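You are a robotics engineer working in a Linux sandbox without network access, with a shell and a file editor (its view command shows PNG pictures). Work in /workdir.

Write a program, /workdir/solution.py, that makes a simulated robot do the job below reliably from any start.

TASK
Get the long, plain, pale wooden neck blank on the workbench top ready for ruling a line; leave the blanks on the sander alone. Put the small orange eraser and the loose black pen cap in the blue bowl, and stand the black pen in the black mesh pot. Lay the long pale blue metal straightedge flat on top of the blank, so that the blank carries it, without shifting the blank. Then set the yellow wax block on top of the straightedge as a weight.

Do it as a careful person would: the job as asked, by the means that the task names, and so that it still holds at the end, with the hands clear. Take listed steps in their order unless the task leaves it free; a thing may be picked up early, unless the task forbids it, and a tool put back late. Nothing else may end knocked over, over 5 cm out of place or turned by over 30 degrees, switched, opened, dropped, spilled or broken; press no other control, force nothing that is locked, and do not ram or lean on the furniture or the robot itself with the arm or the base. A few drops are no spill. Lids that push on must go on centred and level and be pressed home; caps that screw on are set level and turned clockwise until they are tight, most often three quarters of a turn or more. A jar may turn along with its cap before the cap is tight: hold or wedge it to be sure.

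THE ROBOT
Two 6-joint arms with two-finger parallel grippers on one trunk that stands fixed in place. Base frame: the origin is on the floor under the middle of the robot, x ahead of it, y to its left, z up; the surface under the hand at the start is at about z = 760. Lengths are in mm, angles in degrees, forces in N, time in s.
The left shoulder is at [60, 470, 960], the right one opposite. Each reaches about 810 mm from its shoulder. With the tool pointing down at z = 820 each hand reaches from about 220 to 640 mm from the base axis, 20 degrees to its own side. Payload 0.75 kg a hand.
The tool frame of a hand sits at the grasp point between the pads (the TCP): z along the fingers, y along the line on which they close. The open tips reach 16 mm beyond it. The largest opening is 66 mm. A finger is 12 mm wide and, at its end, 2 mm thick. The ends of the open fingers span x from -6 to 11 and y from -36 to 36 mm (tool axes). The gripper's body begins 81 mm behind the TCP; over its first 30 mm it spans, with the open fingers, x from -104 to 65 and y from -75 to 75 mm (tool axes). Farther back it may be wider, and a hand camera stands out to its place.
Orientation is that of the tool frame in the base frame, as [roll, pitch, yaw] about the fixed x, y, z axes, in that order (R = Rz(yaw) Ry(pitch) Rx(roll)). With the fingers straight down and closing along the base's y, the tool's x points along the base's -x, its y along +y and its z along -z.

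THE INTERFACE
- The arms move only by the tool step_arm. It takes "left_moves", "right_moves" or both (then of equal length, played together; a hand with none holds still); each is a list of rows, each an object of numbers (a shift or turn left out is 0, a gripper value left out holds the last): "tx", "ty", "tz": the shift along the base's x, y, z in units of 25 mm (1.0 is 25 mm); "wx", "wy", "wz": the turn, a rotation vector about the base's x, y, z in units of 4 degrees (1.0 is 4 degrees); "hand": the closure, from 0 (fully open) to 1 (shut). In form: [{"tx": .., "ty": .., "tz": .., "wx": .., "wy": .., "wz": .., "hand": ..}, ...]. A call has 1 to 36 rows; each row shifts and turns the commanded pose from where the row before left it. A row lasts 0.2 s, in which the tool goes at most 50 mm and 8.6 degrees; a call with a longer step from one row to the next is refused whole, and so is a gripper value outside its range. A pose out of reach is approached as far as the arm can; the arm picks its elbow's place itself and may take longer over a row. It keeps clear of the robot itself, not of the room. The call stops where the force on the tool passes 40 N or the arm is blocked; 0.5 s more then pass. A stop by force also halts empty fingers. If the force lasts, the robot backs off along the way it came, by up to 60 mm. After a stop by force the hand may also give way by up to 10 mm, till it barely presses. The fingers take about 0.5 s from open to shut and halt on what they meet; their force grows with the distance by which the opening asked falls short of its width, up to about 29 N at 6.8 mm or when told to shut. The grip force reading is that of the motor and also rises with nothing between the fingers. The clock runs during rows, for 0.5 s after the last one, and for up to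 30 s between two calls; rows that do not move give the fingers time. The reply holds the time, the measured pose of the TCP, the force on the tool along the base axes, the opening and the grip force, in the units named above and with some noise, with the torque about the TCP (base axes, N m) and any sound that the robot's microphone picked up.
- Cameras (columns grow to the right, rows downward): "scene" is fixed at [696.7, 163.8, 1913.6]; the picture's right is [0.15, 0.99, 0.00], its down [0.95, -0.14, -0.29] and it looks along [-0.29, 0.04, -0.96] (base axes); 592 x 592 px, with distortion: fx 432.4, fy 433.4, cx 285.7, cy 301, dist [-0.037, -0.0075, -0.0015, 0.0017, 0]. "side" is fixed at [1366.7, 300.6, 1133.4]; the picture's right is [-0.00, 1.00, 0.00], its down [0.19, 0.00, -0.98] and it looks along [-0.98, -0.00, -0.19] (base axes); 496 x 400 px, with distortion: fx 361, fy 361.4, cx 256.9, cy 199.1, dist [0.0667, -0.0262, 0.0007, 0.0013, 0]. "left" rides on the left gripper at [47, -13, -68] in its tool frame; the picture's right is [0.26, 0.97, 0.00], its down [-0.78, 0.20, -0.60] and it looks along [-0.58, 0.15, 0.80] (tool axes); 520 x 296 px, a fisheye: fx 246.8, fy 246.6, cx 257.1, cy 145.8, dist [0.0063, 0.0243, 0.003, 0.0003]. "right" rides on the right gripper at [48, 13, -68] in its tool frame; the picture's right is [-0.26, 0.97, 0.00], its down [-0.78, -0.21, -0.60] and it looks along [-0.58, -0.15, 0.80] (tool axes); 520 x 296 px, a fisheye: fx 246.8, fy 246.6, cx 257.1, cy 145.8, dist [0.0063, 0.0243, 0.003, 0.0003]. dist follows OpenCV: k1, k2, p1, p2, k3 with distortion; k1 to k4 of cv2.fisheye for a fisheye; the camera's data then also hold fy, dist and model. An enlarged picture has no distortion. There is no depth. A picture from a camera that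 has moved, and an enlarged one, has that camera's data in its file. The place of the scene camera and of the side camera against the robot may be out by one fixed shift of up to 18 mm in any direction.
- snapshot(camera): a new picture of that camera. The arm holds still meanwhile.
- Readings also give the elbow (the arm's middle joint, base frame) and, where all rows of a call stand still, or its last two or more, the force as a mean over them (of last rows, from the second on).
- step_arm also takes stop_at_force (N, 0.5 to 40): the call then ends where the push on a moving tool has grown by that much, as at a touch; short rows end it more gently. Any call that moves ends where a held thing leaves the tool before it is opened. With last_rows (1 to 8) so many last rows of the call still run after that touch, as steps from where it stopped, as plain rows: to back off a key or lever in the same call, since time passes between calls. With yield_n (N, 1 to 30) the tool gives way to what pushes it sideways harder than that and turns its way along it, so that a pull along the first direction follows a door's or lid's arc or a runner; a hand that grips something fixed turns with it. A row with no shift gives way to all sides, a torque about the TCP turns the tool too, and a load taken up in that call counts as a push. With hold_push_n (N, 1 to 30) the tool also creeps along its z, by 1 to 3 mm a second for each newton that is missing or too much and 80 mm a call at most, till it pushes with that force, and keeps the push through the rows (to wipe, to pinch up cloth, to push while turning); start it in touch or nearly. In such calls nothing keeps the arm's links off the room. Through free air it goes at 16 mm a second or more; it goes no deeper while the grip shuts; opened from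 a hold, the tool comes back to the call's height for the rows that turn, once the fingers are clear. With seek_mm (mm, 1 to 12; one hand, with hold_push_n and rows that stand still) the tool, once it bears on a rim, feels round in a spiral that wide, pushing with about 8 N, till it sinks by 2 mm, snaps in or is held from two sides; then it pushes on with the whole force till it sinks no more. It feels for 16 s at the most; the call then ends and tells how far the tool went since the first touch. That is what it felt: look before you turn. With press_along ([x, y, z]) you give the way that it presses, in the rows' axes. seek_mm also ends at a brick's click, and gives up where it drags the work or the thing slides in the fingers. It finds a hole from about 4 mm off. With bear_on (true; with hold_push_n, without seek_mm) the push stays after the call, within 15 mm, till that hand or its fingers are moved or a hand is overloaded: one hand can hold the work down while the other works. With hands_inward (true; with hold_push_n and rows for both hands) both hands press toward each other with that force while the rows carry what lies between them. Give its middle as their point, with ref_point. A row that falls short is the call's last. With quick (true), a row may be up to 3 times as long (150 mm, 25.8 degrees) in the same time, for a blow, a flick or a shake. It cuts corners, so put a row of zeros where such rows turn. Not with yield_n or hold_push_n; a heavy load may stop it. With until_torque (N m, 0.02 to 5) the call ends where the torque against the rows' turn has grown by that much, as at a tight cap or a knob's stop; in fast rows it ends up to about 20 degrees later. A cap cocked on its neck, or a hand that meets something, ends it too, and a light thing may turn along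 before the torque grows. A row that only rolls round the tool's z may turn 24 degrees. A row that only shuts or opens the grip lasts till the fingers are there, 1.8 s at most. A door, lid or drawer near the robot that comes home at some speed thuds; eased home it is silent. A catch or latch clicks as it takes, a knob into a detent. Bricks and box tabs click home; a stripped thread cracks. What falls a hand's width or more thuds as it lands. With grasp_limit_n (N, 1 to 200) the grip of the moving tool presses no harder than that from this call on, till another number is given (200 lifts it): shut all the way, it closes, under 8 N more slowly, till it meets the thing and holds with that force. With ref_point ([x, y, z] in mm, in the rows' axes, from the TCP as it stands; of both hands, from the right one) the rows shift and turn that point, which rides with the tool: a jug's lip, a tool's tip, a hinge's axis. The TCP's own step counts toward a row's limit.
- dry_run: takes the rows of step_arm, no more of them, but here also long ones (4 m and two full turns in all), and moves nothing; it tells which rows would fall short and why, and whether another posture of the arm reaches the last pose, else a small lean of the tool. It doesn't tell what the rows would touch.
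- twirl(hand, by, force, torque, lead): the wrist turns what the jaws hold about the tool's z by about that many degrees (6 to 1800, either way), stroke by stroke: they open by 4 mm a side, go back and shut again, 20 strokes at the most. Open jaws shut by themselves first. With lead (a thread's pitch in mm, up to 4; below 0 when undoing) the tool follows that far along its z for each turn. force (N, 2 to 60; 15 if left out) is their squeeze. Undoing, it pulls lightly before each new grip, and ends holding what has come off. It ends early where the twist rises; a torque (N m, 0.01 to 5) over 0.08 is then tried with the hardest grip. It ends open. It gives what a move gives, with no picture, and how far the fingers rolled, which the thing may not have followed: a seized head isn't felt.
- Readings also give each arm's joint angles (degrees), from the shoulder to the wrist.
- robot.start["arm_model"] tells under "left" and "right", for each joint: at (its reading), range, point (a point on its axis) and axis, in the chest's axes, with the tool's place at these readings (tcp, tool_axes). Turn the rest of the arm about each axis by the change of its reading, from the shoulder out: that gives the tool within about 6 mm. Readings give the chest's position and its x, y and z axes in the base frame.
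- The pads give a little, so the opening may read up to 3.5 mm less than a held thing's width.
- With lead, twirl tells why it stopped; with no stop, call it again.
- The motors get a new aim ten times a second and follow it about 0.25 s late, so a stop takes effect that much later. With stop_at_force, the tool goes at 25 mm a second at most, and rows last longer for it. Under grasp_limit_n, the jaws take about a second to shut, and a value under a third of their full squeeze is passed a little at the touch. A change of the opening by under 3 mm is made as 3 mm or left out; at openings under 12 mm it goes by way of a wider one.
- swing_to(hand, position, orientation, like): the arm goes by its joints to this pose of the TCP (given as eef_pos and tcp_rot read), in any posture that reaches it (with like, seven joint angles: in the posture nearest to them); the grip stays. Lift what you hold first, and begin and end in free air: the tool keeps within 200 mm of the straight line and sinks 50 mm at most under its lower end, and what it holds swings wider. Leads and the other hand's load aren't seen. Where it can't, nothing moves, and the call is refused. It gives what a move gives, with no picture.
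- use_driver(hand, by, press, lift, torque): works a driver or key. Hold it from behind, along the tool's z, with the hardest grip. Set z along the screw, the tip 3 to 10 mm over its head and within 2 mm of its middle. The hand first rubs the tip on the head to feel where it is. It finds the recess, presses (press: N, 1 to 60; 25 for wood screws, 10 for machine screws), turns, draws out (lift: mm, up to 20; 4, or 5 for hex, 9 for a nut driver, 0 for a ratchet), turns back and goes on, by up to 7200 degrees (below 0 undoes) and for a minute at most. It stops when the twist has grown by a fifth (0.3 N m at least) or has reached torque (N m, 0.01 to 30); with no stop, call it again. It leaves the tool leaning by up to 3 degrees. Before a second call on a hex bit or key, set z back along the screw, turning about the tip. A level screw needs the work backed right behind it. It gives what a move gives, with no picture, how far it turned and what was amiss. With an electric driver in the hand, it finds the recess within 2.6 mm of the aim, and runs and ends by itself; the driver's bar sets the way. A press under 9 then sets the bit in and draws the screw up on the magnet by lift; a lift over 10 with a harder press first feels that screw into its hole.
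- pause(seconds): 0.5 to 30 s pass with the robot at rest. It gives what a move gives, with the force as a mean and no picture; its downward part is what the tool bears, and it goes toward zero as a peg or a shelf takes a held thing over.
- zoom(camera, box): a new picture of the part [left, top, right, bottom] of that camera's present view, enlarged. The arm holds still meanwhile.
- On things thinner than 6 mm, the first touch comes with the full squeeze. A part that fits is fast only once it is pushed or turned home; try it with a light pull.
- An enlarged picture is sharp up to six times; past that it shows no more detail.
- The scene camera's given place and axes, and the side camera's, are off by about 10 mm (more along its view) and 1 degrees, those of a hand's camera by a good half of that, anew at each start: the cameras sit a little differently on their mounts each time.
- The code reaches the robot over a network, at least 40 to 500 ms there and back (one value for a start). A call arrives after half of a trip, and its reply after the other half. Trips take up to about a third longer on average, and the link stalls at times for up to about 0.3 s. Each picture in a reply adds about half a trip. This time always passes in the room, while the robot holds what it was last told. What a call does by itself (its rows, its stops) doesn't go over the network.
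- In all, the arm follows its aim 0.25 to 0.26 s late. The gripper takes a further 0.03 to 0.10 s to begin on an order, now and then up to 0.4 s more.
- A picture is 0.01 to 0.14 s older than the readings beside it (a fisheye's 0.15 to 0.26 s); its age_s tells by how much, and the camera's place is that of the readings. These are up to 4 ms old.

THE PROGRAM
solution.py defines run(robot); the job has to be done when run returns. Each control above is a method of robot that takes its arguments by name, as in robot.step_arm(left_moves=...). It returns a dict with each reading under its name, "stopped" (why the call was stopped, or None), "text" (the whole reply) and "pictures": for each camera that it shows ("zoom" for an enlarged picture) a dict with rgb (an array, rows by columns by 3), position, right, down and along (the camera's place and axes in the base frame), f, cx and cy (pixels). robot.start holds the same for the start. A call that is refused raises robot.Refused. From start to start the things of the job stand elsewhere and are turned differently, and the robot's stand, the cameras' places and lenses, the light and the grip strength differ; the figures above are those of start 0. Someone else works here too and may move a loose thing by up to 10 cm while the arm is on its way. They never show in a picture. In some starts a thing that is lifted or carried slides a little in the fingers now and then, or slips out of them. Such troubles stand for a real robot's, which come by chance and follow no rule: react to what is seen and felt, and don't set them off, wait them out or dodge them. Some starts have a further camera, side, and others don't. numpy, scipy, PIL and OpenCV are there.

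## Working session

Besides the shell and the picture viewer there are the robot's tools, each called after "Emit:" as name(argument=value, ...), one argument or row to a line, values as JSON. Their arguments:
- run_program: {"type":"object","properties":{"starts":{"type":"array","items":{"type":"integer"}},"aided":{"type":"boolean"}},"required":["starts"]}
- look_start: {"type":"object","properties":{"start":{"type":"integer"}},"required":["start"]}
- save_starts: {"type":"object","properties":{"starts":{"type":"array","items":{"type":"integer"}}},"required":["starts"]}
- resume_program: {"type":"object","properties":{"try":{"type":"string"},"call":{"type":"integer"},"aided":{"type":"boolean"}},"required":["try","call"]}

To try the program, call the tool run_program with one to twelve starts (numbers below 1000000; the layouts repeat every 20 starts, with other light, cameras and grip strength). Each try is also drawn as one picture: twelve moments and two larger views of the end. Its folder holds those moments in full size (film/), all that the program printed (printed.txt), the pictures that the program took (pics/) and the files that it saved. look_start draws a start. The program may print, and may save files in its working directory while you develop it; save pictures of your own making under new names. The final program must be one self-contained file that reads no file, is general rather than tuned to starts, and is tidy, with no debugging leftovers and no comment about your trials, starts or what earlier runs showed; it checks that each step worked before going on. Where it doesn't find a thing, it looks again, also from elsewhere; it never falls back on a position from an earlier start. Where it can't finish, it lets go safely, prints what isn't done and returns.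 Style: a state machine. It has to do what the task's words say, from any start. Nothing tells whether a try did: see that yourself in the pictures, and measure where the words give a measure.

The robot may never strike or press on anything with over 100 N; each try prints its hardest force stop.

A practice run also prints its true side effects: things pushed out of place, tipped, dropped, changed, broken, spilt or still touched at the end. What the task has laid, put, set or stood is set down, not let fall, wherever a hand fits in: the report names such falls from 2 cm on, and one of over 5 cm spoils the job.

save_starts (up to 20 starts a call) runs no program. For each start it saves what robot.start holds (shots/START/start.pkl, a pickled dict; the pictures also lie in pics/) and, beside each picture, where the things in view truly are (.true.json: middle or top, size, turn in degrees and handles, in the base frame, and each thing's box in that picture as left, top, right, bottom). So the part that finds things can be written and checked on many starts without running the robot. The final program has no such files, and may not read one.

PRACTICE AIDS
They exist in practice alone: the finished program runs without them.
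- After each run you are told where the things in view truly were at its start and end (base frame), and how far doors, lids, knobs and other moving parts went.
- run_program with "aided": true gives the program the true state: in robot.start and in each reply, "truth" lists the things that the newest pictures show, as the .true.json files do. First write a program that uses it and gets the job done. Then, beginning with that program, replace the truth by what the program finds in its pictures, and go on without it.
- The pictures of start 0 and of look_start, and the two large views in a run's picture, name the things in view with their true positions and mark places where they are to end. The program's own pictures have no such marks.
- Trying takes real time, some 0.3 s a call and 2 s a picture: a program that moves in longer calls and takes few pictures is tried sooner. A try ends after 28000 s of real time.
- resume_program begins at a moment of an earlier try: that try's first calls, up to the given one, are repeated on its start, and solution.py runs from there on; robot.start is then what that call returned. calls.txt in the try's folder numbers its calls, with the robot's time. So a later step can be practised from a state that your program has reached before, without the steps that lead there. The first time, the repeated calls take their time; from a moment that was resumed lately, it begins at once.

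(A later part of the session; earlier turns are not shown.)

View /workdir/view/a.png

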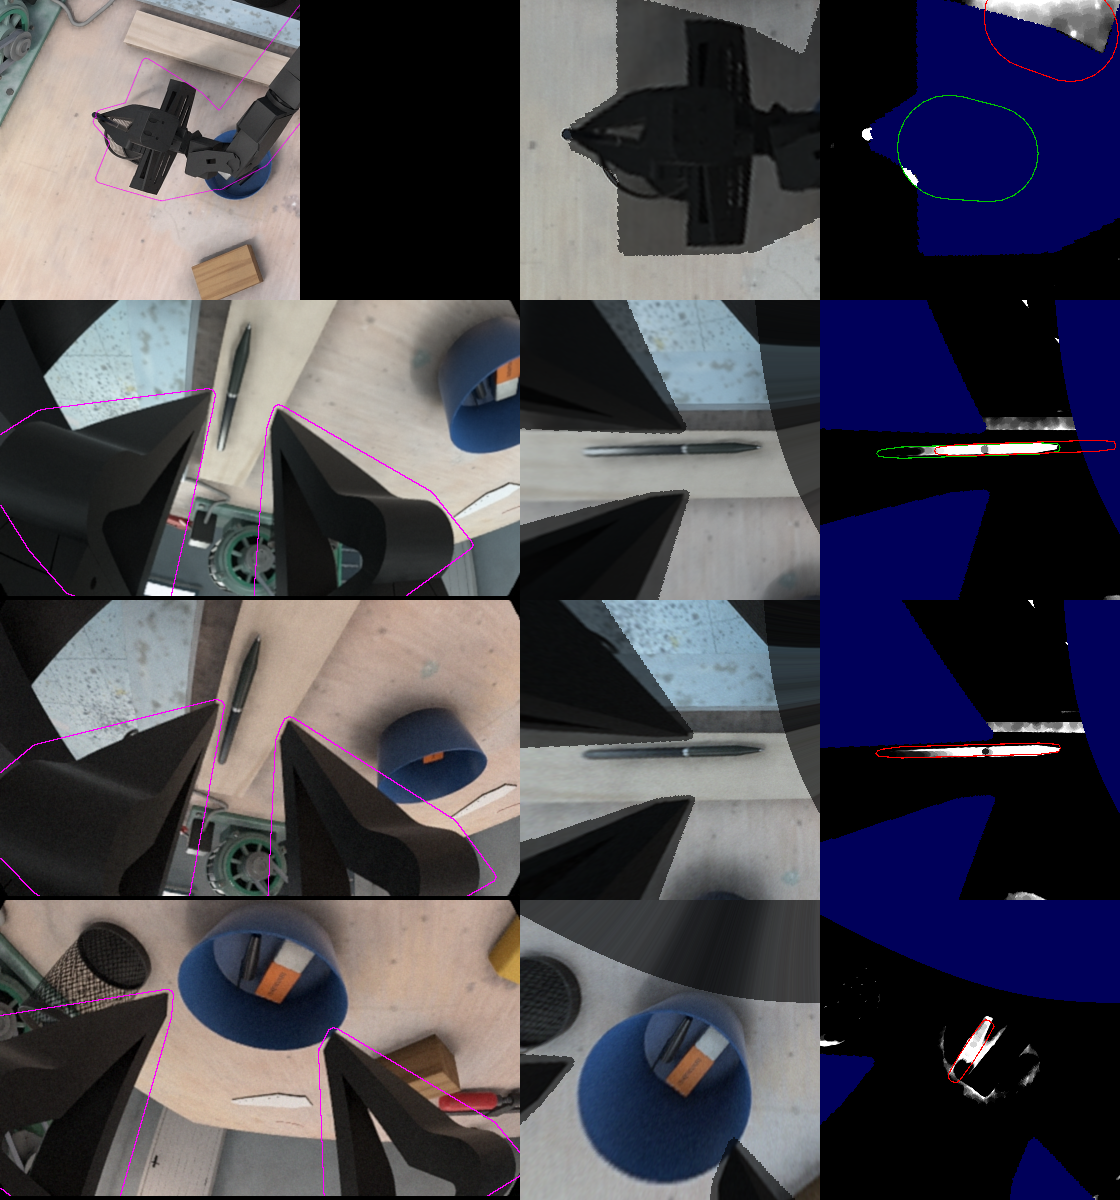

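```bash
cd /workdir; wc -l src/*.py dev/*; cat dev/build.sh; cat src/p1_base.py src/p2_bars.py
```

```text
    1557 src/main.py
     278 src/p1_base.py
     110 src/p2_bars.py
     141 src/p3_things.py
     204 src/p4_calib.py
     134 src/p5_world.py
     154 src/p6_plan.py
     170 src/p7_arm.py
     366 src/p8_job.py
       2 dev/build.sh
      60 dev/camlib.py
      13 dev/d1.py
      14 dev/d2.py
       5 dev/d3.py
       4 dev/ed.py
      37 dev/explore_head.py
      10 dev/fing.pkl
      57 dev/fing.py
     147 dev/gt.py
   14287 dev/gt_003_start0.pkl
   27060 dev/gt_003_start1.pkl
   29763 dev/gt_003_start3.pkl
    9652 dev/gt_004_start13.pkl
    3328 dev/gt_004_start2.pkl
    5196 dev/gt_004_start5.pkl
    2141 dev/gt_004_start6.pkl
      40 dev/kin.py
      19 dev/lag.py
      29 dev/lag2.py
      31 dev/lib.py
      18 dev/o1.txt
      18 dev/o3.txt
      11 dev/pics.py
       9 dev/t1.py
      12 dev/t2.py
      14 dev/t3.py
      45 dev/tail.py
      22 dev/tb.py
      33 dev/tc.py
      15 dev/tp.py
      23 dev/tt.py
       7 dev/tv.py
      10 dev/v1.py
      21 dev/v2.py
   95267 total
#!/bin/bash
cd /workdir/src; cat p[0-9]*.py > main.py; cat main.py ../dev/tail.py > ../solution.py
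"""Get a neck blank ready for ruling a line.

The left arm puts the eraser and the pen cap in the bowl, stands the pen in the pot, lays the
straightedge on the blank and sets the wax block on the straightedge.

The scene camera finds the things and maps the texture of the bench. The hand camera is matched
against that map, which calibrates the cameras and the arm. A state machine (class Job) then
takes the steps in order, looks before each grasp and set-down, and checks each result.

Lengths are in mm, angles in degrees, forces in N. Poses are 4 x 4 matrices in the base frame.
"""
from collections import Counter
from dataclasses import dataclass
from enum import Enum, auto
from itertools import product
from typing import Callable

import cv2
import numpy as np
from scipy.ndimage import distance_transform_edt, map_coordinates
from scipy.optimize import least_squares
from scipy.spatial.transform import Rotation

BENCH = 760.0                   # height of the bench top
BAR_HEIGHT = 22.0               # of the blank and of the straightedge
BAR_TOP = BENCH + BAR_HEIGHT
OPEN = 66.0                     # widest opening of the gripper
X, Y, Z = np.eye(3)


class Setback(Exception):
    """A step did not go as planned; the message tells what was seen or felt."""


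# ---------------------------------------------------------------------------------- geometry

def rotation(vector):
    return cv2.Rodrigues(np.radians(np.asarray(vector, float)))[0]


def frame(position, axes=np.eye(3)):
    pose = np.eye(4)
    pose[:3, :3], pose[:3, 3] = axes, position
    return pose


def carry(pose, points):
    """Points given in the frame `pose`, expressed in its parent frame."""
    return np.asarray(points, float) @ pose[:3, :3].T + pose[:3, 3]


def displaced(pose, change):
    """The pose shifted by change[:3] and turned on the spot by the rotation vector change[3:]."""
    return frame(pose[:3, 3] + change[:3], rotation(change[3:]) @ pose[:3, :3])


def raised(pose, height):
    return frame(pose[:3, 3] + height * Z, pose[:3, :3])


def difference(goal, pose):
    """The change that displaces `pose` to `goal`."""
    turn = Rotation.from_matrix(goal[:3, :3] @ pose[:3, :3].T).as_rotvec(degrees=True)
    return np.r_[goal[:3, 3] - pose[:3, 3], turn]


def heading(vector):
    return np.degrees(np.arctan2(vector[1], vector[0]))


def wrapped(angle):
    return (angle + 180) % 360 - 180


def unit(vectors):
    return vectors / np.linalg.norm(vectors, axis=-1, keepdims=True)


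def box_distance(points, low, high):
    beyond = np.maximum(low - points, points - high)
    return np.linalg.norm(np.maximum(beyond, 0), axis=-1) + np.minimum(beyond.max(axis=-1), 0)


def line_distance(points, start, end):
    line = np.subtract(end, start)
    share = np.clip((points - start) @ line / (line @ line), 0, 1)
    return np.linalg.norm(points - start - share[:, None] * line, axis=-1)


def plane_grid(low, high, level, step):
    """Points of a level grid; rows run along x, columns along y."""
    xs, ys = np.meshgrid(*(np.arange(a, b, step) for a, b in zip(low, high)), indexing='ij')
    return np.stack([xs, ys, np.full_like(xs, level, dtype=float)], -1)


def climb(score, start, steps, halvings):
    """Pattern search for the highest score near `start`."""
    best, top = np.array(start, float), score(start)
    moves = np.diag(np.array(steps, float))
    moves = moves[moves.any(axis=1)]
    for _ in range(halvings):
        for _ in range(25):
            before = top
            for move in (*moves, *-moves):
                value = score(best + move)
                if value > top:
                    best, top = best + move, value
            if top == before:
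                break
        moves = moves / 2
    return best, top


# ---------------------------------------------------------------------------------- the arm's shape

class Kinematics:
    """Waist, shoulder, elbow and a spherical wrist, with the sizes that the robot reports."""

    USED = [0, 1, 3, 4, 5, 6]       # the third of the seven joint readings is a dummy

    def __init__(self, start):
        model = start['arm_model']['left']
        shoulder, elbow, wrist = np.array(model['point'], float)[[1, 3, 5]]
        waist, lift = model['at'][:2]
        self.shoulder = shoulder + start['chest position']
        self.upper = (elbow - shoulder) @ rotation(-waist * Z) @ rotation(lift * Y)
        self.forearm = np.linalg.norm(wrist - elbow)
        self.hand = np.linalg.norm(model['tcp'] - wrist)
        self.limits = np.array(model['range'], float)[self.USED]

    def links(self, joints):
        """Elbow, wrist and tool pose."""
        waist = rotation(-joints[0] * Z)
        elbow = self.shoulder + waist @ rotation(joints[1] * Y) @ self.upper
        axes = waist @ rotation((joints[1] + joints[2]) * Y)
        wrist = elbow + self.forearm * axes[:, 2]
        axes = axes @ rotation(-joints[3] * Z) @ rotation(joints[4] * Y) @ rotation(-joints[5] * Z)
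        return elbow, wrist, frame(wrist + self.hand * axes[:, 2], axes)

    def forward(self, joints):
        return self.links(joints)[2]

    def to_wrist(self, pose):
        return pose[:3, 3] - self.hand * pose[:3, 2] - self.shoulder

    def inverse(self, pose):
        """Joint angles with the elbow up and the wrist bent down."""
        arm = self.to_wrist(pose)
        upper = np.linalg.norm(self.upper)
        span = min(np.linalg.norm(arm), upper + self.forearm - 1)
        inner = np.degrees(np.arccos((upper**2 + span**2 - self.forearm**2) / (2 * upper * span)))
        outer = np.degrees(np.arccos((self.forearm**2 + span**2 - upper**2) / (2 * self.forearm * span)))
        pitch = heading([arm[2], np.hypot(*arm[:2])])
        waist, lift = -heading(arm), pitch - inner - heading(self.upper[[2, 0]])
        axes = (rotation(-waist * Z) @ rotation((pitch + outer) * Y)).T @ pose[:3, :3]
        return np.array([waist, lift, pitch + outer - lift, -heading(axes[:, 2]),
                         np.degrees(np.arccos(np.clip(axes[2, 2], -1, 1))),
                         -heading([-axes[2, 0], axes[2, 1]])])


TIP = np.array([2.0, 0.0, 16.0])    # middle of the fingertips in the tool frame
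TIP_WIDTH = 10.0


def finger_points(gap, side):
    """Points on the skin of one finger, in the tool frame."""
    sections = [(0, -5, 5, 1.5), (11, -8.5, 7.5, 6), (22, -12, 10, 10.5), (33, -16, 12, 15),
                (45, -20, 17, 21), (58, -25, 23, 26), (72, -27, 24, 28)]
    return np.array([TIP + [x, side * (gap / 2 + y), -back] for back, low, high, thick in sections
                     for x, y in product((low, (low + high) / 2, high), (0, thick))])


def finger_outline(gap):
    """Points on the edges by which the hand camera sees the fingers against the bench."""
    points = []
    for side in (-1, 1):
        inner, half = side * gap / 2, TIP_WIDTH / 2
        points += [[x, inner, 0] for x in (-half / 2, 0, half / 2)] + [[half, inner + 0.75 * side, 0]]
        for back in np.linspace(2, 32, 9):
            points.append([half + 0.21 * back, inner + side * (1.5 + 0.42 * back), -back])
            points.append([-half - 0.33 * back, inner + side * 0.09 * back, -back])
    return TIP + np.array(points)


HAND_BODY = np.array([*product(np.linspace(-104, 65, 8), np.linspace(-75, 75, 7), [-81]),
                      *product((-113, 65), (-40, 0, 40), (-110, -150)),
                      *product((32, 62), (-28, 2), (-53, -68))], float)


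def hand_points(gap):
    return np.vstack([finger_points(gap, -1), finger_points(gap, 1), HAND_BODY])


# ---------------------------------------------------------------------------------- pictures

class Camera:
    """One picture with its lens and pose; `hidden` marks the pixels that the robot covers."""

    def __init__(self, picture):
        self.rgb = picture['rgb']
        axes = np.array([picture['right'], picture['down'], picture['along']], float).T
        self.given = frame(picture['position'], Rotation.from_matrix(axes).as_matrix())
        self.pose = self.given
        self.focal = np.array([picture['f'], picture.get('fy', picture['f'])])
        self.centre = np.array([picture['cx'], picture['cy']])
        self.distortion = np.array(picture.get('dist', np.zeros(5)), float)
        self.fisheye = picture.get('model') == 'fisheye'
        self.hidden = np.zeros(self.rgb.shape[:2], np.uint8)

    def project(self, points, pose=None):
        pose = self.pose if pose is None else pose
        x, y, z = np.moveaxis((points - pose[:3, 3]) @ pose[:3, :3], -1, 0)
        k = self.distortion
        if self.fisheye:
            radius = np.maximum(np.hypot(x, y), 1e-9)
            angle = np.minimum(np.arctan2(radius, z), 1.5)
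            scale = angle * np.polyval([*k[3::-1], 1], angle**2) / radius
            u, v = x * scale, y * scale
        else:
            x, y = x / z, y / z
            square = np.minimum(x * x + y * y, 1.5)
            scale = np.polyval([k[4], k[1], k[0], 1], square)
            u = x * scale + 2 * k[2] * x * y + k[3] * (square + 2 * x * x)
            v = y * scale + 2 * k[3] * x * y + k[2] * (square + 2 * y * y)
        return np.stack([u, v], -1) * self.focal + self.centre

    def hide(self, points, margin):
        """Mark the convex outline of these points, widened by `margin` pixels, as covered."""
        outline = cv2.convexHull(np.round(self.project(points)).astype(np.int32))
        cv2.fillConvexPoly(self.hidden, outline, 1)
        cv2.polylines(self.hidden, [outline], True, 1, 2 * margin)

    def sample(self, grid):
        """The colours at a grid of points, and which of them are in sight."""
        pixels = self.project(grid).astype(np.float32)
        covered = cv2.remap(self.hidden, pixels, None, cv2.INTER_NEAREST, borderValue=1)
        colours = cv2.remap(self.rgb, pixels, None, cv2.INTER_CUBIC, borderMode=cv2.BORDER_REPLICATE)
        return colours.astype(np.float32), covered == 0


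class View:
    """Pictures taken from one place; the later ones are enlarged parts of the first."""

    def __init__(self, cameras):
        self.cameras = cameras
        self.white = np.full(3, 128.0)

    @property
    def eye(self):
        return self.cameras[0].pose[:3, 3]

    def sample(self, grid):
        """Colours relative to the bench's own, and which points are in sight."""
        colours, seen = self.cameras[0].sample(grid)
        for camera in self.cameras[1:]:
            detail, shown = camera.sample(grid)
            colours[shown], seen = detail[shown], seen | shown
        return ((colours + 6) / (self.white + 6)).astype(np.float32), seen

    def balance(self, bench_points):
        """Take the colour of the bare bench as white."""
        colours, seen = self.cameras[0].sample(bench_points)
        colours = colours[seen]
        if len(colours) < 20:
            colours = self.cameras[0].rgb.reshape(-1, 3)
        lightness = colours.mean(axis=1)
        self.white = np.median(colours[lightness >= 0.6 * np.percentile(lightness, 85)], axis=0)
        return self


def disc(diameter):
    return cv2.getStructuringElement(cv2.MORPH_ELLIPSE, (int(diameter) | 1,) * 2)


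def ramp(value, zero, one):
    return np.clip((value - zero) / (one - zero), 0, 1).astype(np.float32)


# ---------------------------------------------------------------------------------- the two long bars

class Solid:
    """Something with a pose and with a body, given by points on its skin."""

    @property
    def position(self):
        return self.pose[:3, 3]

    def local(self, points):
        return (points - self.position) @ self.pose[:3, :3]

    def distance(self, points):
        return box_distance(self.local(points), self.body.min(axis=0), self.body.max(axis=0))


@dataclass(eq=False)
class Bar(Solid):
    """The top face of the blank or of the straightedge."""
    name: str
    length: float
    widths: tuple               # at its two ends
    blueness: float             # how much blue counts, besides lightness, in telling it from the rest
    pose: np.ndarray = None     # middle of the top face, x along the bar

    @property
    def body(self):
        return np.vstack([block(share * self.length, max(self.widths), -BAR_HEIGHT)
                          for share in np.linspace(0.1, 1, 10)])

    def outline(self, widths):
        """Points round the top face in the bar's frame, with their outward normals."""
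        points, normals = [], []
        for side, width in zip((-1, 1), widths):
            for along in np.linspace(-0.49, 0.49, 70):
                points.append([along * self.length, side * np.interp(along, (-0.5, 0.5), widths) / 2, 0])
                normals.append(side * Y)
            for across in np.linspace(-0.4, 0.4, 8):
                points.append([side * self.length / 2, across * width, 0])
                normals.append(side * X)
        return np.array(points), np.array(normals)

    def inset(self, points):
        """How far inside the outline the points lie, seen from above."""
        local = self.local(points)
        half = np.interp(local[..., 0] / self.length, (-0.5, 0.5), self.widths) / 2
        return np.minimum(half - np.abs(local[..., 1]), self.length / 2 - np.abs(local[..., 0]))

    def shade(self, view, grid):
        colours, seen = view.sample(grid)
        logs = np.log(colours)
        return logs[..., 1] + self.blueness * (logs[..., 2] - logs[..., 0]), seen

    def contrast(self, view, points, normals, depth):
        """The mean step in shade across the outline, from -1 to 1."""
        depths = depth * np.array([-1, -0.5, 0.5, 1])[:, None, None]
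        shade, seen = self.shade(view, points + depths * normals)
        step = (shade[:2].mean(axis=0) - shade[2:].mean(axis=0)) / 0.25
        return (np.tanh(step) * seen.all(axis=0)).mean()

    def search(self, view, level, beside):
        """A rough (x, y, yaw) anywhere in front of the arm, but not on the bar `beside`."""
        step = 4.0
        grid = plane_grid((100, -400), (800, 1200), level, step)
        shade, seen = self.shade(view, grid)
        seen = cv2.erode(seen.astype(np.uint8), disc(5))
        slopes = [np.tanh(slope / 0.06) * seen for slope in np.gradient(cv2.GaussianBlur(shade, (0, 0), 1))]
        points, normals = self.outline([np.mean(self.widths)] * 2)
        half = np.array([0.25, 0.52]) * self.length // step
        taken = 0 if beside is None else 1e3 * (beside.inset(grid) > -10)
        best = (-np.inf,)
        for yaw in np.arange(70, 110.1, 0.7):
            turn = rotation(yaw * Z)[:2]
            cells = tuple(np.round(points @ turn.T / step + half).astype(int).T)
            score = -taken
            for slope, weights in zip(slopes, turn @ normals.T):
                kernel = np.zeros((2 * half + 1).astype(int), np.float32)
                np.add.at(kernel, cells, -weights)
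                score = score + cv2.filter2D(slope, -1, kernel, borderType=cv2.BORDER_CONSTANT)
            if score.max() > best[0]:
                best = (score.max(), *grid[np.unravel_index(score.argmax(), score.shape)][:2], yaw)
        return best[1:]

    def fit(self, view, guess, level, stretch):
        """Refine (x, y, yaw); `stretch` leaves the picture's scale free."""
        fits = []
        for widths in {self.widths, self.widths[::-1]}:
            points, normals = self.outline(widths)

            def score(values, depth):
                pose = frame([*values[:2], level], rotation(values[2] * Z))
                return self.contrast(view, carry(pose, points * values[3]), normals @ pose[:3, :3].T, depth)

            values = [*guess, 1.0]
            for depth in (10, 5, 2.5):
                steps = np.array([0.4, 0.8, 0.06, 0.002 * stretch]) * depth
                values, top = climb(lambda values: score(values, depth), values, steps, 3)
            fits.append((score(values, 5) + top, values, widths))
        quality, values, widths = max(fits, key=lambda fit: fit[0])
        return quality / 2, frame([*values[:2], level], rotation(values[2] * Z)), widths

    def locate(self, view, level=BAR_TOP, beside=None, stretch=False):
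        """Find the bar with its top at this level, and tell whether that succeeded."""
        quality, pose, widths = self.fit(view, self.search(view, level, beside), level, stretch)
        self.quality = quality
        if quality > 0.4:
            self.pose, self.widths = pose, widths
        return quality > 0.4
```

```bash
cd /workdir; cat src/p3_things.py src/p4_calib.py
```

```text
# ---------------------------------------------------------------------------------- the loose things

def tinted(hue, spread, weak, strong):
    """Evidence from hue and saturation, both taken in the plane of log(r/g) and log(g/b)."""
    def evidence(colours, step):
        logs = np.log(cv2.GaussianBlur(colours, (0, 0), 0.8))
        chroma = [logs[..., 0] - logs[..., 1], logs[..., 1] - logs[..., 2]]
        off_hue = np.abs(wrapped(heading(chroma) - hue))
        likeness = (ramp(np.hypot(*chroma), weak, strong) * ramp(off_hue, spread + 8, spread)
                    * ramp(colours.max(axis=-1), 0.2, 0.3))
        return cv2.morphologyEx(likeness, cv2.MORPH_CLOSE, disc(12 / step))
    return evidence


def thin_and_black(colours, step):
    """Darker than its surroundings, and neither wide nor as long as the gap between the bars."""
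    value = cv2.morphologyEx(colours.max(axis=-1), cv2.MORPH_OPEN, disc(5 / step))
    surround = np.minimum(*(cv2.morphologyEx(value, cv2.MORPH_CLOSE, shape)
                            for shape in (disc(24 / step), np.ones((1, int(170 / step) | 1)))))
    return ramp(value / surround, 0.7, 0.45) * ramp(value, 0.55, 0.38)


def black_mesh(colours, step):
    solid = cv2.morphologyEx(colours.max(axis=-1), cv2.MORPH_OPEN, disc(7 / step))
    logs = np.log(cv2.GaussianBlur(colours, (0, 0), 3 / step))
    return ramp(solid, 0.85, 0.65) * ramp(np.ptp(logs, axis=-1), 0.38, 0.24)


def block(length, width, height):
    return np.array([*product((-length / 2, length / 2), (-width / 2, width / 2), (0, height))])


def circle(radius, count=24):
    angles = np.linspace(0, 2 * np.pi, count, endpoint=False)
    return radius * np.c_[np.cos(angles), np.sin(angles)]


def rod(*sections):
    """A lying round body, alike at both ends, from (distance from its middle, radius) pairs."""
    thickest = max(radius for _, radius in sections)
    return np.array([[end * x, y, z + thickest]
                     for end in (-1, 1) for x, radius in sections for y, z in circle(radius, 8)])


def vessel(*sections):
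    """A standing round body from (height, radius) pairs."""
    return np.array([[x, y, z] for z, radius in sections for x, y in circle(radius)])


@dataclass(eq=False)
class Thing(Solid):
    """A loose thing: its shape, how it is recognised, and where it was last seen."""
    name: str
    body: np.ndarray            # convex; x along the thing, z up from what it rests on
    evidence: Callable          # of colours and grid step: from 0 to 1, how like the thing each looks
    period: int                 # the turn after which it is the same; 0 if it is round
    hull: np.ndarray = None     # the part that the evidence shows, if not the whole body
    mark: tuple = None          # a point and its colour, which tell the two ends apart
    pose: np.ndarray = None

    MARGIN = 16                 # width of the band round the outline that must look unlike it

    def __post_init__(self):
        self.hull = self.body if self.hull is None else self.hull

    @property
    def size(self):
        return np.ptp(self.hull, axis=0)

    def outside(self, pose, eye, grid):
        """How far the grid's points lie outside the outline that the thing shows to the eye."""
        points = carry(pose, self.hull) - eye
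        flat = eye[:2] + points[:, :2] * (grid.flat[2] - eye[2]) / points[:, 2:]
        corners = cv2.convexHull(flat.astype(np.float32))[:, 0]
        edges = np.roll(corners, -1, axis=0) - corners
        normals = edges[:, ::-1] * [1, -1] / np.linalg.norm(edges, axis=1, keepdims=True)
        return (grid[..., :2] @ normals.T - (corners * normals).sum(axis=1)).max(axis=-1)

    def look(self, view, low, high, level, step):
        """A grid at half the thing's height, the evidence on it and what of it is in sight."""
        grid = plane_grid(low, high, level + self.size[2] / 2, step)
        colours, seen = view.sample(grid)
        if seen.any():
            colours = colours[tuple(distance_transform_edt(~seen, return_distances=False, return_indices=True))]
        return grid, self.evidence(colours, step) * seen, seen

    def candidates(self, view, low, high, level, allowed):
        """The most likely (x, y, yaw) between the corners `low` and `high`."""
        step = np.clip(self.size.min() / 6, 1.5, 3)
        reach = np.linalg.norm(self.size) / 2 + self.MARGIN
        centre = (low + high) / 2
        grid, evidence, seen = self.look(view, low - reach, high + reach, level, step)
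        patch = plane_grid(centre - reach, centre + reach, grid[0, 0, 2], step)
        yaws = np.arange(0, np.clip(self.period, 1, 180), min(15, 700 / self.size[0]))
        scores = []
        for yaw in yaws:
            outside = self.outside(frame([*centre, level], rotation(yaw * Z)), view.eye, patch)
            inner, whole = (outside < 0).astype(np.float32), (outside < self.MARGIN).astype(np.float32)
            hit, stray, shown = (cv2.filter2D(image, -1, kernel, borderType=cv2.BORDER_CONSTANT)
                                 for image, kernel in ((evidence, inner), (evidence, whole - inner),
                                                       (seen.astype(np.float32), inner)))
            scores.append(hit / (np.maximum(shown, 0.5 * inner.sum()) + stray))
        scores = np.array(scores)
        best = scores.max(axis=0) * allowed(grid)
        for _ in range(3):
            cell = np.unravel_index(best.argmax(), best.shape)
            if best[cell] < 0.25:
                return
            for flip in range(0, max(self.period, 1), 180):
                yield [*grid[cell][:2], yaws[scores[:, cell[0], cell[1]].argmax()] + flip]
            best[np.linalg.norm(grid - grid[cell], axis=-1) < self.size[0] / 2] = 0

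    def fit(self, view, guess, level):
        """Refine (x, y, yaw). Gives the overlap of outline and evidence, and the pose."""
        step = np.clip(self.size.min() / 12, 1, 2.5)
        start = frame([*guess[:2], level], rotation(guess[2] * Z))
        reach = np.linalg.norm(self.size) / 2 + 40
        grid, evidence, seen = self.look(view, start[:2, 3] - reach, start[:2, 3] + reach, level, step)
        near = self.outside(start, view.eye, grid) < self.MARGIN + 20
        grid, evidence, seen = grid[near][None], evidence[near], seen[near]

        def placed(values):
            return start @ frame([*values[:2], 0], rotation(values[2] * Z))

        def overlap(values, margin):
            outside = self.outside(placed(values), view.eye, grid)[0]
            inner = ramp(outside, step, -step)
            stray = evidence @ (ramp(outside, margin + step, margin) - inner)
            return evidence @ inner / (max(seen @ inner, 0.5 * inner.sum()) + stray)

        steps = [4 * step, 2 * step, 250 / self.size[0] * bool(self.period)]
        values, _ = climb(lambda values: overlap(values, 6), np.zeros(3), steps, 4)
        quality = overlap(values, self.MARGIN)
        if self.mark is not None:
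            point, colour = self.mark
            patch = carry(placed(values), plane_grid((-6, -6), (7, 7), 0, 3.0) + point)
            off_colour = np.linalg.norm(np.median(view.sample(patch)[0], axis=(0, 1)) - colour)
            quality += 0.05 * (1 - min(off_colour / 0.4, 1))
        return quality, placed(values)


# ---------------------------------------------------------------------------------- calibration

def texture(colours, seen):
    """Band-passed lightness, zero where nothing is seen."""
    weight = seen.astype(np.float32)
    lightness = np.log(colours.mean(axis=-1) + 0.1) * weight
    fine, broad = (cv2.GaussianBlur(lightness, (0, 0), sigma)
                   / np.maximum(cv2.GaussianBlur(weight, (0, 0), sigma), 1e-3) for sigma in (1, 5))
    return (fine - broad) * weight


class BenchMap:
    """The texture of the bench and of the bars' tops at 1 mm a cell, from the scene camera."""

    HALF = 16                   # half the side of a patch that is matched

    def __init__(self, view, blank, straightedge):
        self.eye = view.eye
        self.layers = {}
        low, high = blank.pose[:2, 3] - [180, 540], blank.pose[:2, 3] + [420, 540]
        for level in (BENCH, BAR_TOP):
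            grid = plane_grid(low, high, level, 1.0)
            colours, seen = view.sample(grid)
            if level == BENCH:
                bare = np.abs(np.log(cv2.GaussianBlur(colours, (0, 0), 3))).max(axis=-1) < 0.33
                seen &= cv2.erode(bare.astype(np.uint8), disc(15)) > 0
                seen &= blank.local(grid)[..., 1] < -45
            else:
                seen &= np.maximum(blank.inset(grid), straightedge.inset(grid)) > 2
            self.layers[level] = (grid, texture(colours, seen), seen)

    def forget_bars(self):
        self.layers.pop(BAR_TOP, None)

    def match(self, camera, to_world, radius):
        """Map points and the pixels at which the camera shows them, sought within `radius` mm."""
        points, pixels = [], []
        half, wide = self.HALF, self.HALF + radius
        for grid, mapped, usable in self.layers.values():
            world = to_world(grid)
            colours, seen = camera.sample(world)
            offset = world - camera.pose[:3, 3]
            seen &= (offset**2).sum(axis=-1) < -3.0 * camera.focal[0] * offset[..., 2]
            if radius < 8:
                seen &= usable
            found = np.pad(texture(colours / 128, seen), radius)
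            cover = cv2.blur((seen & usable).astype(np.float32), (2 * half + 1,) * 2,
                             borderType=cv2.BORDER_CONSTANT)
            cells = np.argwhere(cover[half:-half:11, half:-half:half] > 0.85) * [11, half] + half
            for i, j in cells[::len(cells) // 110 + 1]:
                scores = cv2.matchTemplate(found[i - half:i + wide + radius + 1, j - half:j + wide + radius + 1],
                                           mapped[i - half:i + half + 1, j - half:j + half + 1],
                                           cv2.TM_CCOEFF_NORMED)
                a, b = np.unravel_index(scores.argmax(), scores.shape)
                if scores[a, b] < 0.5 or min(a, b) == 0 or max(a, b) == 2 * radius:
                    continue
                shift = [peak - radius + (low - high) / (2 * (low + high - 2 * top) - 1e-9)
                         for peak, (low, top, high) in ((a, scores[a - 1:a + 2, b]), (b, scores[a, b - 1:b + 2]))]
                points.append(grid[i, j])
                pixels.append(camera.project(to_world(grid[i, j] + [*shift, 0])))
        return np.reshape(points, (-1, 3)), np.reshape(pixels, (-1, 2))


@dataclass
class Sight:
    """A hand picture that was matched against the map."""
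    camera: Camera
    reading: np.ndarray         # the tool pose as the motors read it
    joints: np.ndarray
    points: np.ndarray
    pixels: np.ndarray


class Calibration:
    """What the robot's readings get wrong, estimated from the hand camera's pictures.

    The unknowns are the scene camera's pose, the hand camera's mount, an offset for each joint,
    the height of the robot's stand and, for each picture, a small pose error of its own.
    """

    SCENE, MOUNT, OFFSETS, STAND = slice(0, 6), slice(6, 12), slice(12, 18), 18
    SPREAD = np.array([12, 12, 20, 1, 1, 1] + [6, 6, 6, 0.5, 0.5, 0.5] + [2] * 6 + [2])
    SIGHT_SPREAD = np.array([0.8, 0.8, 0.8, 0.1, 0.1, 0.1])

    def __init__(self, kinematics, mount):
        self.kinematics = kinematics
        self.nominal_mount = mount
        self.values = np.zeros(len(self.SPREAD))
        self.local = np.eye(4)      # what the newest picture adds to the model
        self.sights = []
        self.map = None
        self.finger_misfit = lambda change: np.zeros(1)

    def scene_pose(self, camera):
        return displaced(camera.given, self.values[self.SCENE])

    def mount(self, values):
        return displaced(self.nominal_mount, values[self.MOUNT])

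    def modelled_tool(self, reading, joints, values):
        forward = self.kinematics.forward
        error = forward(joints + values[self.OFFSETS]) @ np.linalg.inv(forward(joints))
        return raised(error @ reading, values[self.STAND])

    def true_tool(self, reading, joints):
        return self.local @ self.modelled_tool(reading, joints, self.values)

    def joints_for(self, tool):
        """The joint readings at which the tool truly has this pose."""
        modelled = raised(np.linalg.inv(self.local) @ tool, -self.values[self.STAND])
        return self.kinematics.inverse(modelled) - self.values[self.OFFSETS]

    def to_world(self, points, values=None):
        """Where map points truly lie."""
        change = (self.values if values is None else values)[self.SCENE]
        rays = (points - self.map.eye) @ rotation(change[3:]).T
        eye = self.map.eye + change[:3]
        return eye + rays * (points[..., 2:] - eye[2]) / rays[..., 2:]

    def fit_fingers(self, cameras, gap):
        """Find the camera's mount from the outline of the open fingers, dark in every picture."""
        greys = [camera.rgb.mean(axis=-1) for camera in cameras]
        lightest = np.max([grey / np.percentile(grey, 75) for grey in greys], axis=0)
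        dark = cv2.resize(lightest, None, fx=3, fy=3, interpolation=cv2.INTER_CUBIC) < 0.55
        distance = np.where(dark, 0.5 - distance_transform_edt(dark), distance_transform_edt(~dark) - 0.5) / 3
        distance, outline = cv2.GaussianBlur(distance, (0, 0), 1.5), finger_outline(gap)

        def misfit(change):
            pixels = cameras[0].project(outline, displaced(self.nominal_mount, change))
            return map_coordinates(distance, 3 * pixels.T[::-1] + 1, order=1, mode='nearest') / 0.6

        spread = self.SPREAD[self.MOUNT]
        fit = min((least_squares(lambda change: np.r_[misfit(change), change / spread], [x, y, 0, 0, 0, 0],
                                 loss='soft_l1', x_scale=spread) for x, y in product((-10, 0, 10), repeat=2)),
                  key=lambda fit: fit.cost)
        good = np.mean(np.abs(misfit(fit.x)) < 1.5) > 0.85
        if good:
            self.values[self.MOUNT], self.finger_misfit = fit.x, misfit
        return good

    def resect(self, camera, points, pixels, spread):
        """Move the camera to the pose that most matches agree on; tell which ones do."""
        world, start = self.to_world(points), camera.pose

        def misfit(change):
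            return camera.project(world, displaced(start, change)) - pixels

        error = misfit(np.zeros(6))
        slopes = np.stack([misfit(change) - error for change in np.diag(spread) / 100], -1) * 100
        triples = np.random.default_rng(0).integers(len(points), size=(3000, 3))
        rows, wanted = slopes[triples].reshape(-1, 6, 6), -error[triples].reshape(-1, 6, 1)
        trials = np.linalg.solve(rows.swapaxes(1, 2) @ rows + np.eye(6), rows.swapaxes(1, 2) @ wanted)[..., 0]
        agreed = np.linalg.norm(error + np.einsum('pij,tj->tpi', slopes, trials), axis=-1) < 3
        best = agreed.sum(axis=1).argmax()
        change = least_squares(lambda change: np.r_[misfit(change)[agreed[best]].ravel(), change / spread],
                               trials[best] * spread, loss='cauchy', f_scale=0.7, x_scale=spread).x
        camera.pose = displaced(start, change)
        return np.linalg.norm(misfit(change), axis=1) < 1.5

    def place(self, camera, joints):
        """Give a hand picture its true pose, by the map if it matches, else by the model."""
        reading = camera.given @ np.linalg.inv(self.nominal_mount)
        expected = self.true_tool(reading, joints) @ self.mount(self.values)
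        camera.pose = expected
        for radius in (10, 4) if len(self.sights) >= 3 else (75, 20, 8, 4):
            points, pixels = self.map.match(camera, self.to_world, radius)
            spread = np.repeat([0.5, 0.08], 3) * radius
            agreed = self.resect(camera, points, pixels, spread) if len(points) >= 8 else []
            if sum(agreed) < 6:
                break
        self.dbg = (sum(agreed), len(agreed))
        if sum(agreed) < max(15, 0.5 * len(agreed)):
            camera.pose = expected
            return False
        self.sights.append(Sight(camera, reading, joints, points[agreed], pixels[agreed]))
        del self.sights[5:-4]
        self.adjust()
        return True

    def adjust(self):
        """Fit all unknowns to the matched pictures and the fingers' outline."""
        count = len(self.SPREAD)
        spread = np.r_[self.SPREAD, np.tile(self.SIGHT_SPREAD, len(self.sights))]

        def modelled(sight, values):
            return self.modelled_tool(sight.reading, sight.joints, values) @ self.mount(values)

        def misfit(values):
            parts = [values / spread, self.finger_misfit(values[self.MOUNT])]
            for sight, own in zip(self.sights, values[count:].reshape(-1, 6)):
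                pixels = sight.camera.project(self.to_world(sight.points, values),
                                              displaced(modelled(sight, values), own))
                parts.append((pixels - sight.pixels).ravel() / (0.07 * np.sqrt(len(pixels) + 20)))
            return np.concatenate(parts)

        start = np.r_[self.values, np.zeros(len(spread) - count)]
        values = least_squares(misfit, start, x_scale=spread, ftol=1e-4, max_nfev=15).x
        newest = self.sights[-1]
        newest.camera.pose = displaced(modelled(newest, values), values[-6:])
        self.values = values[:count]
        self.local = newest.camera.pose @ np.linalg.inv(modelled(newest, values))
        self.dbg2 = values[count:].reshape(-1, 6)
```

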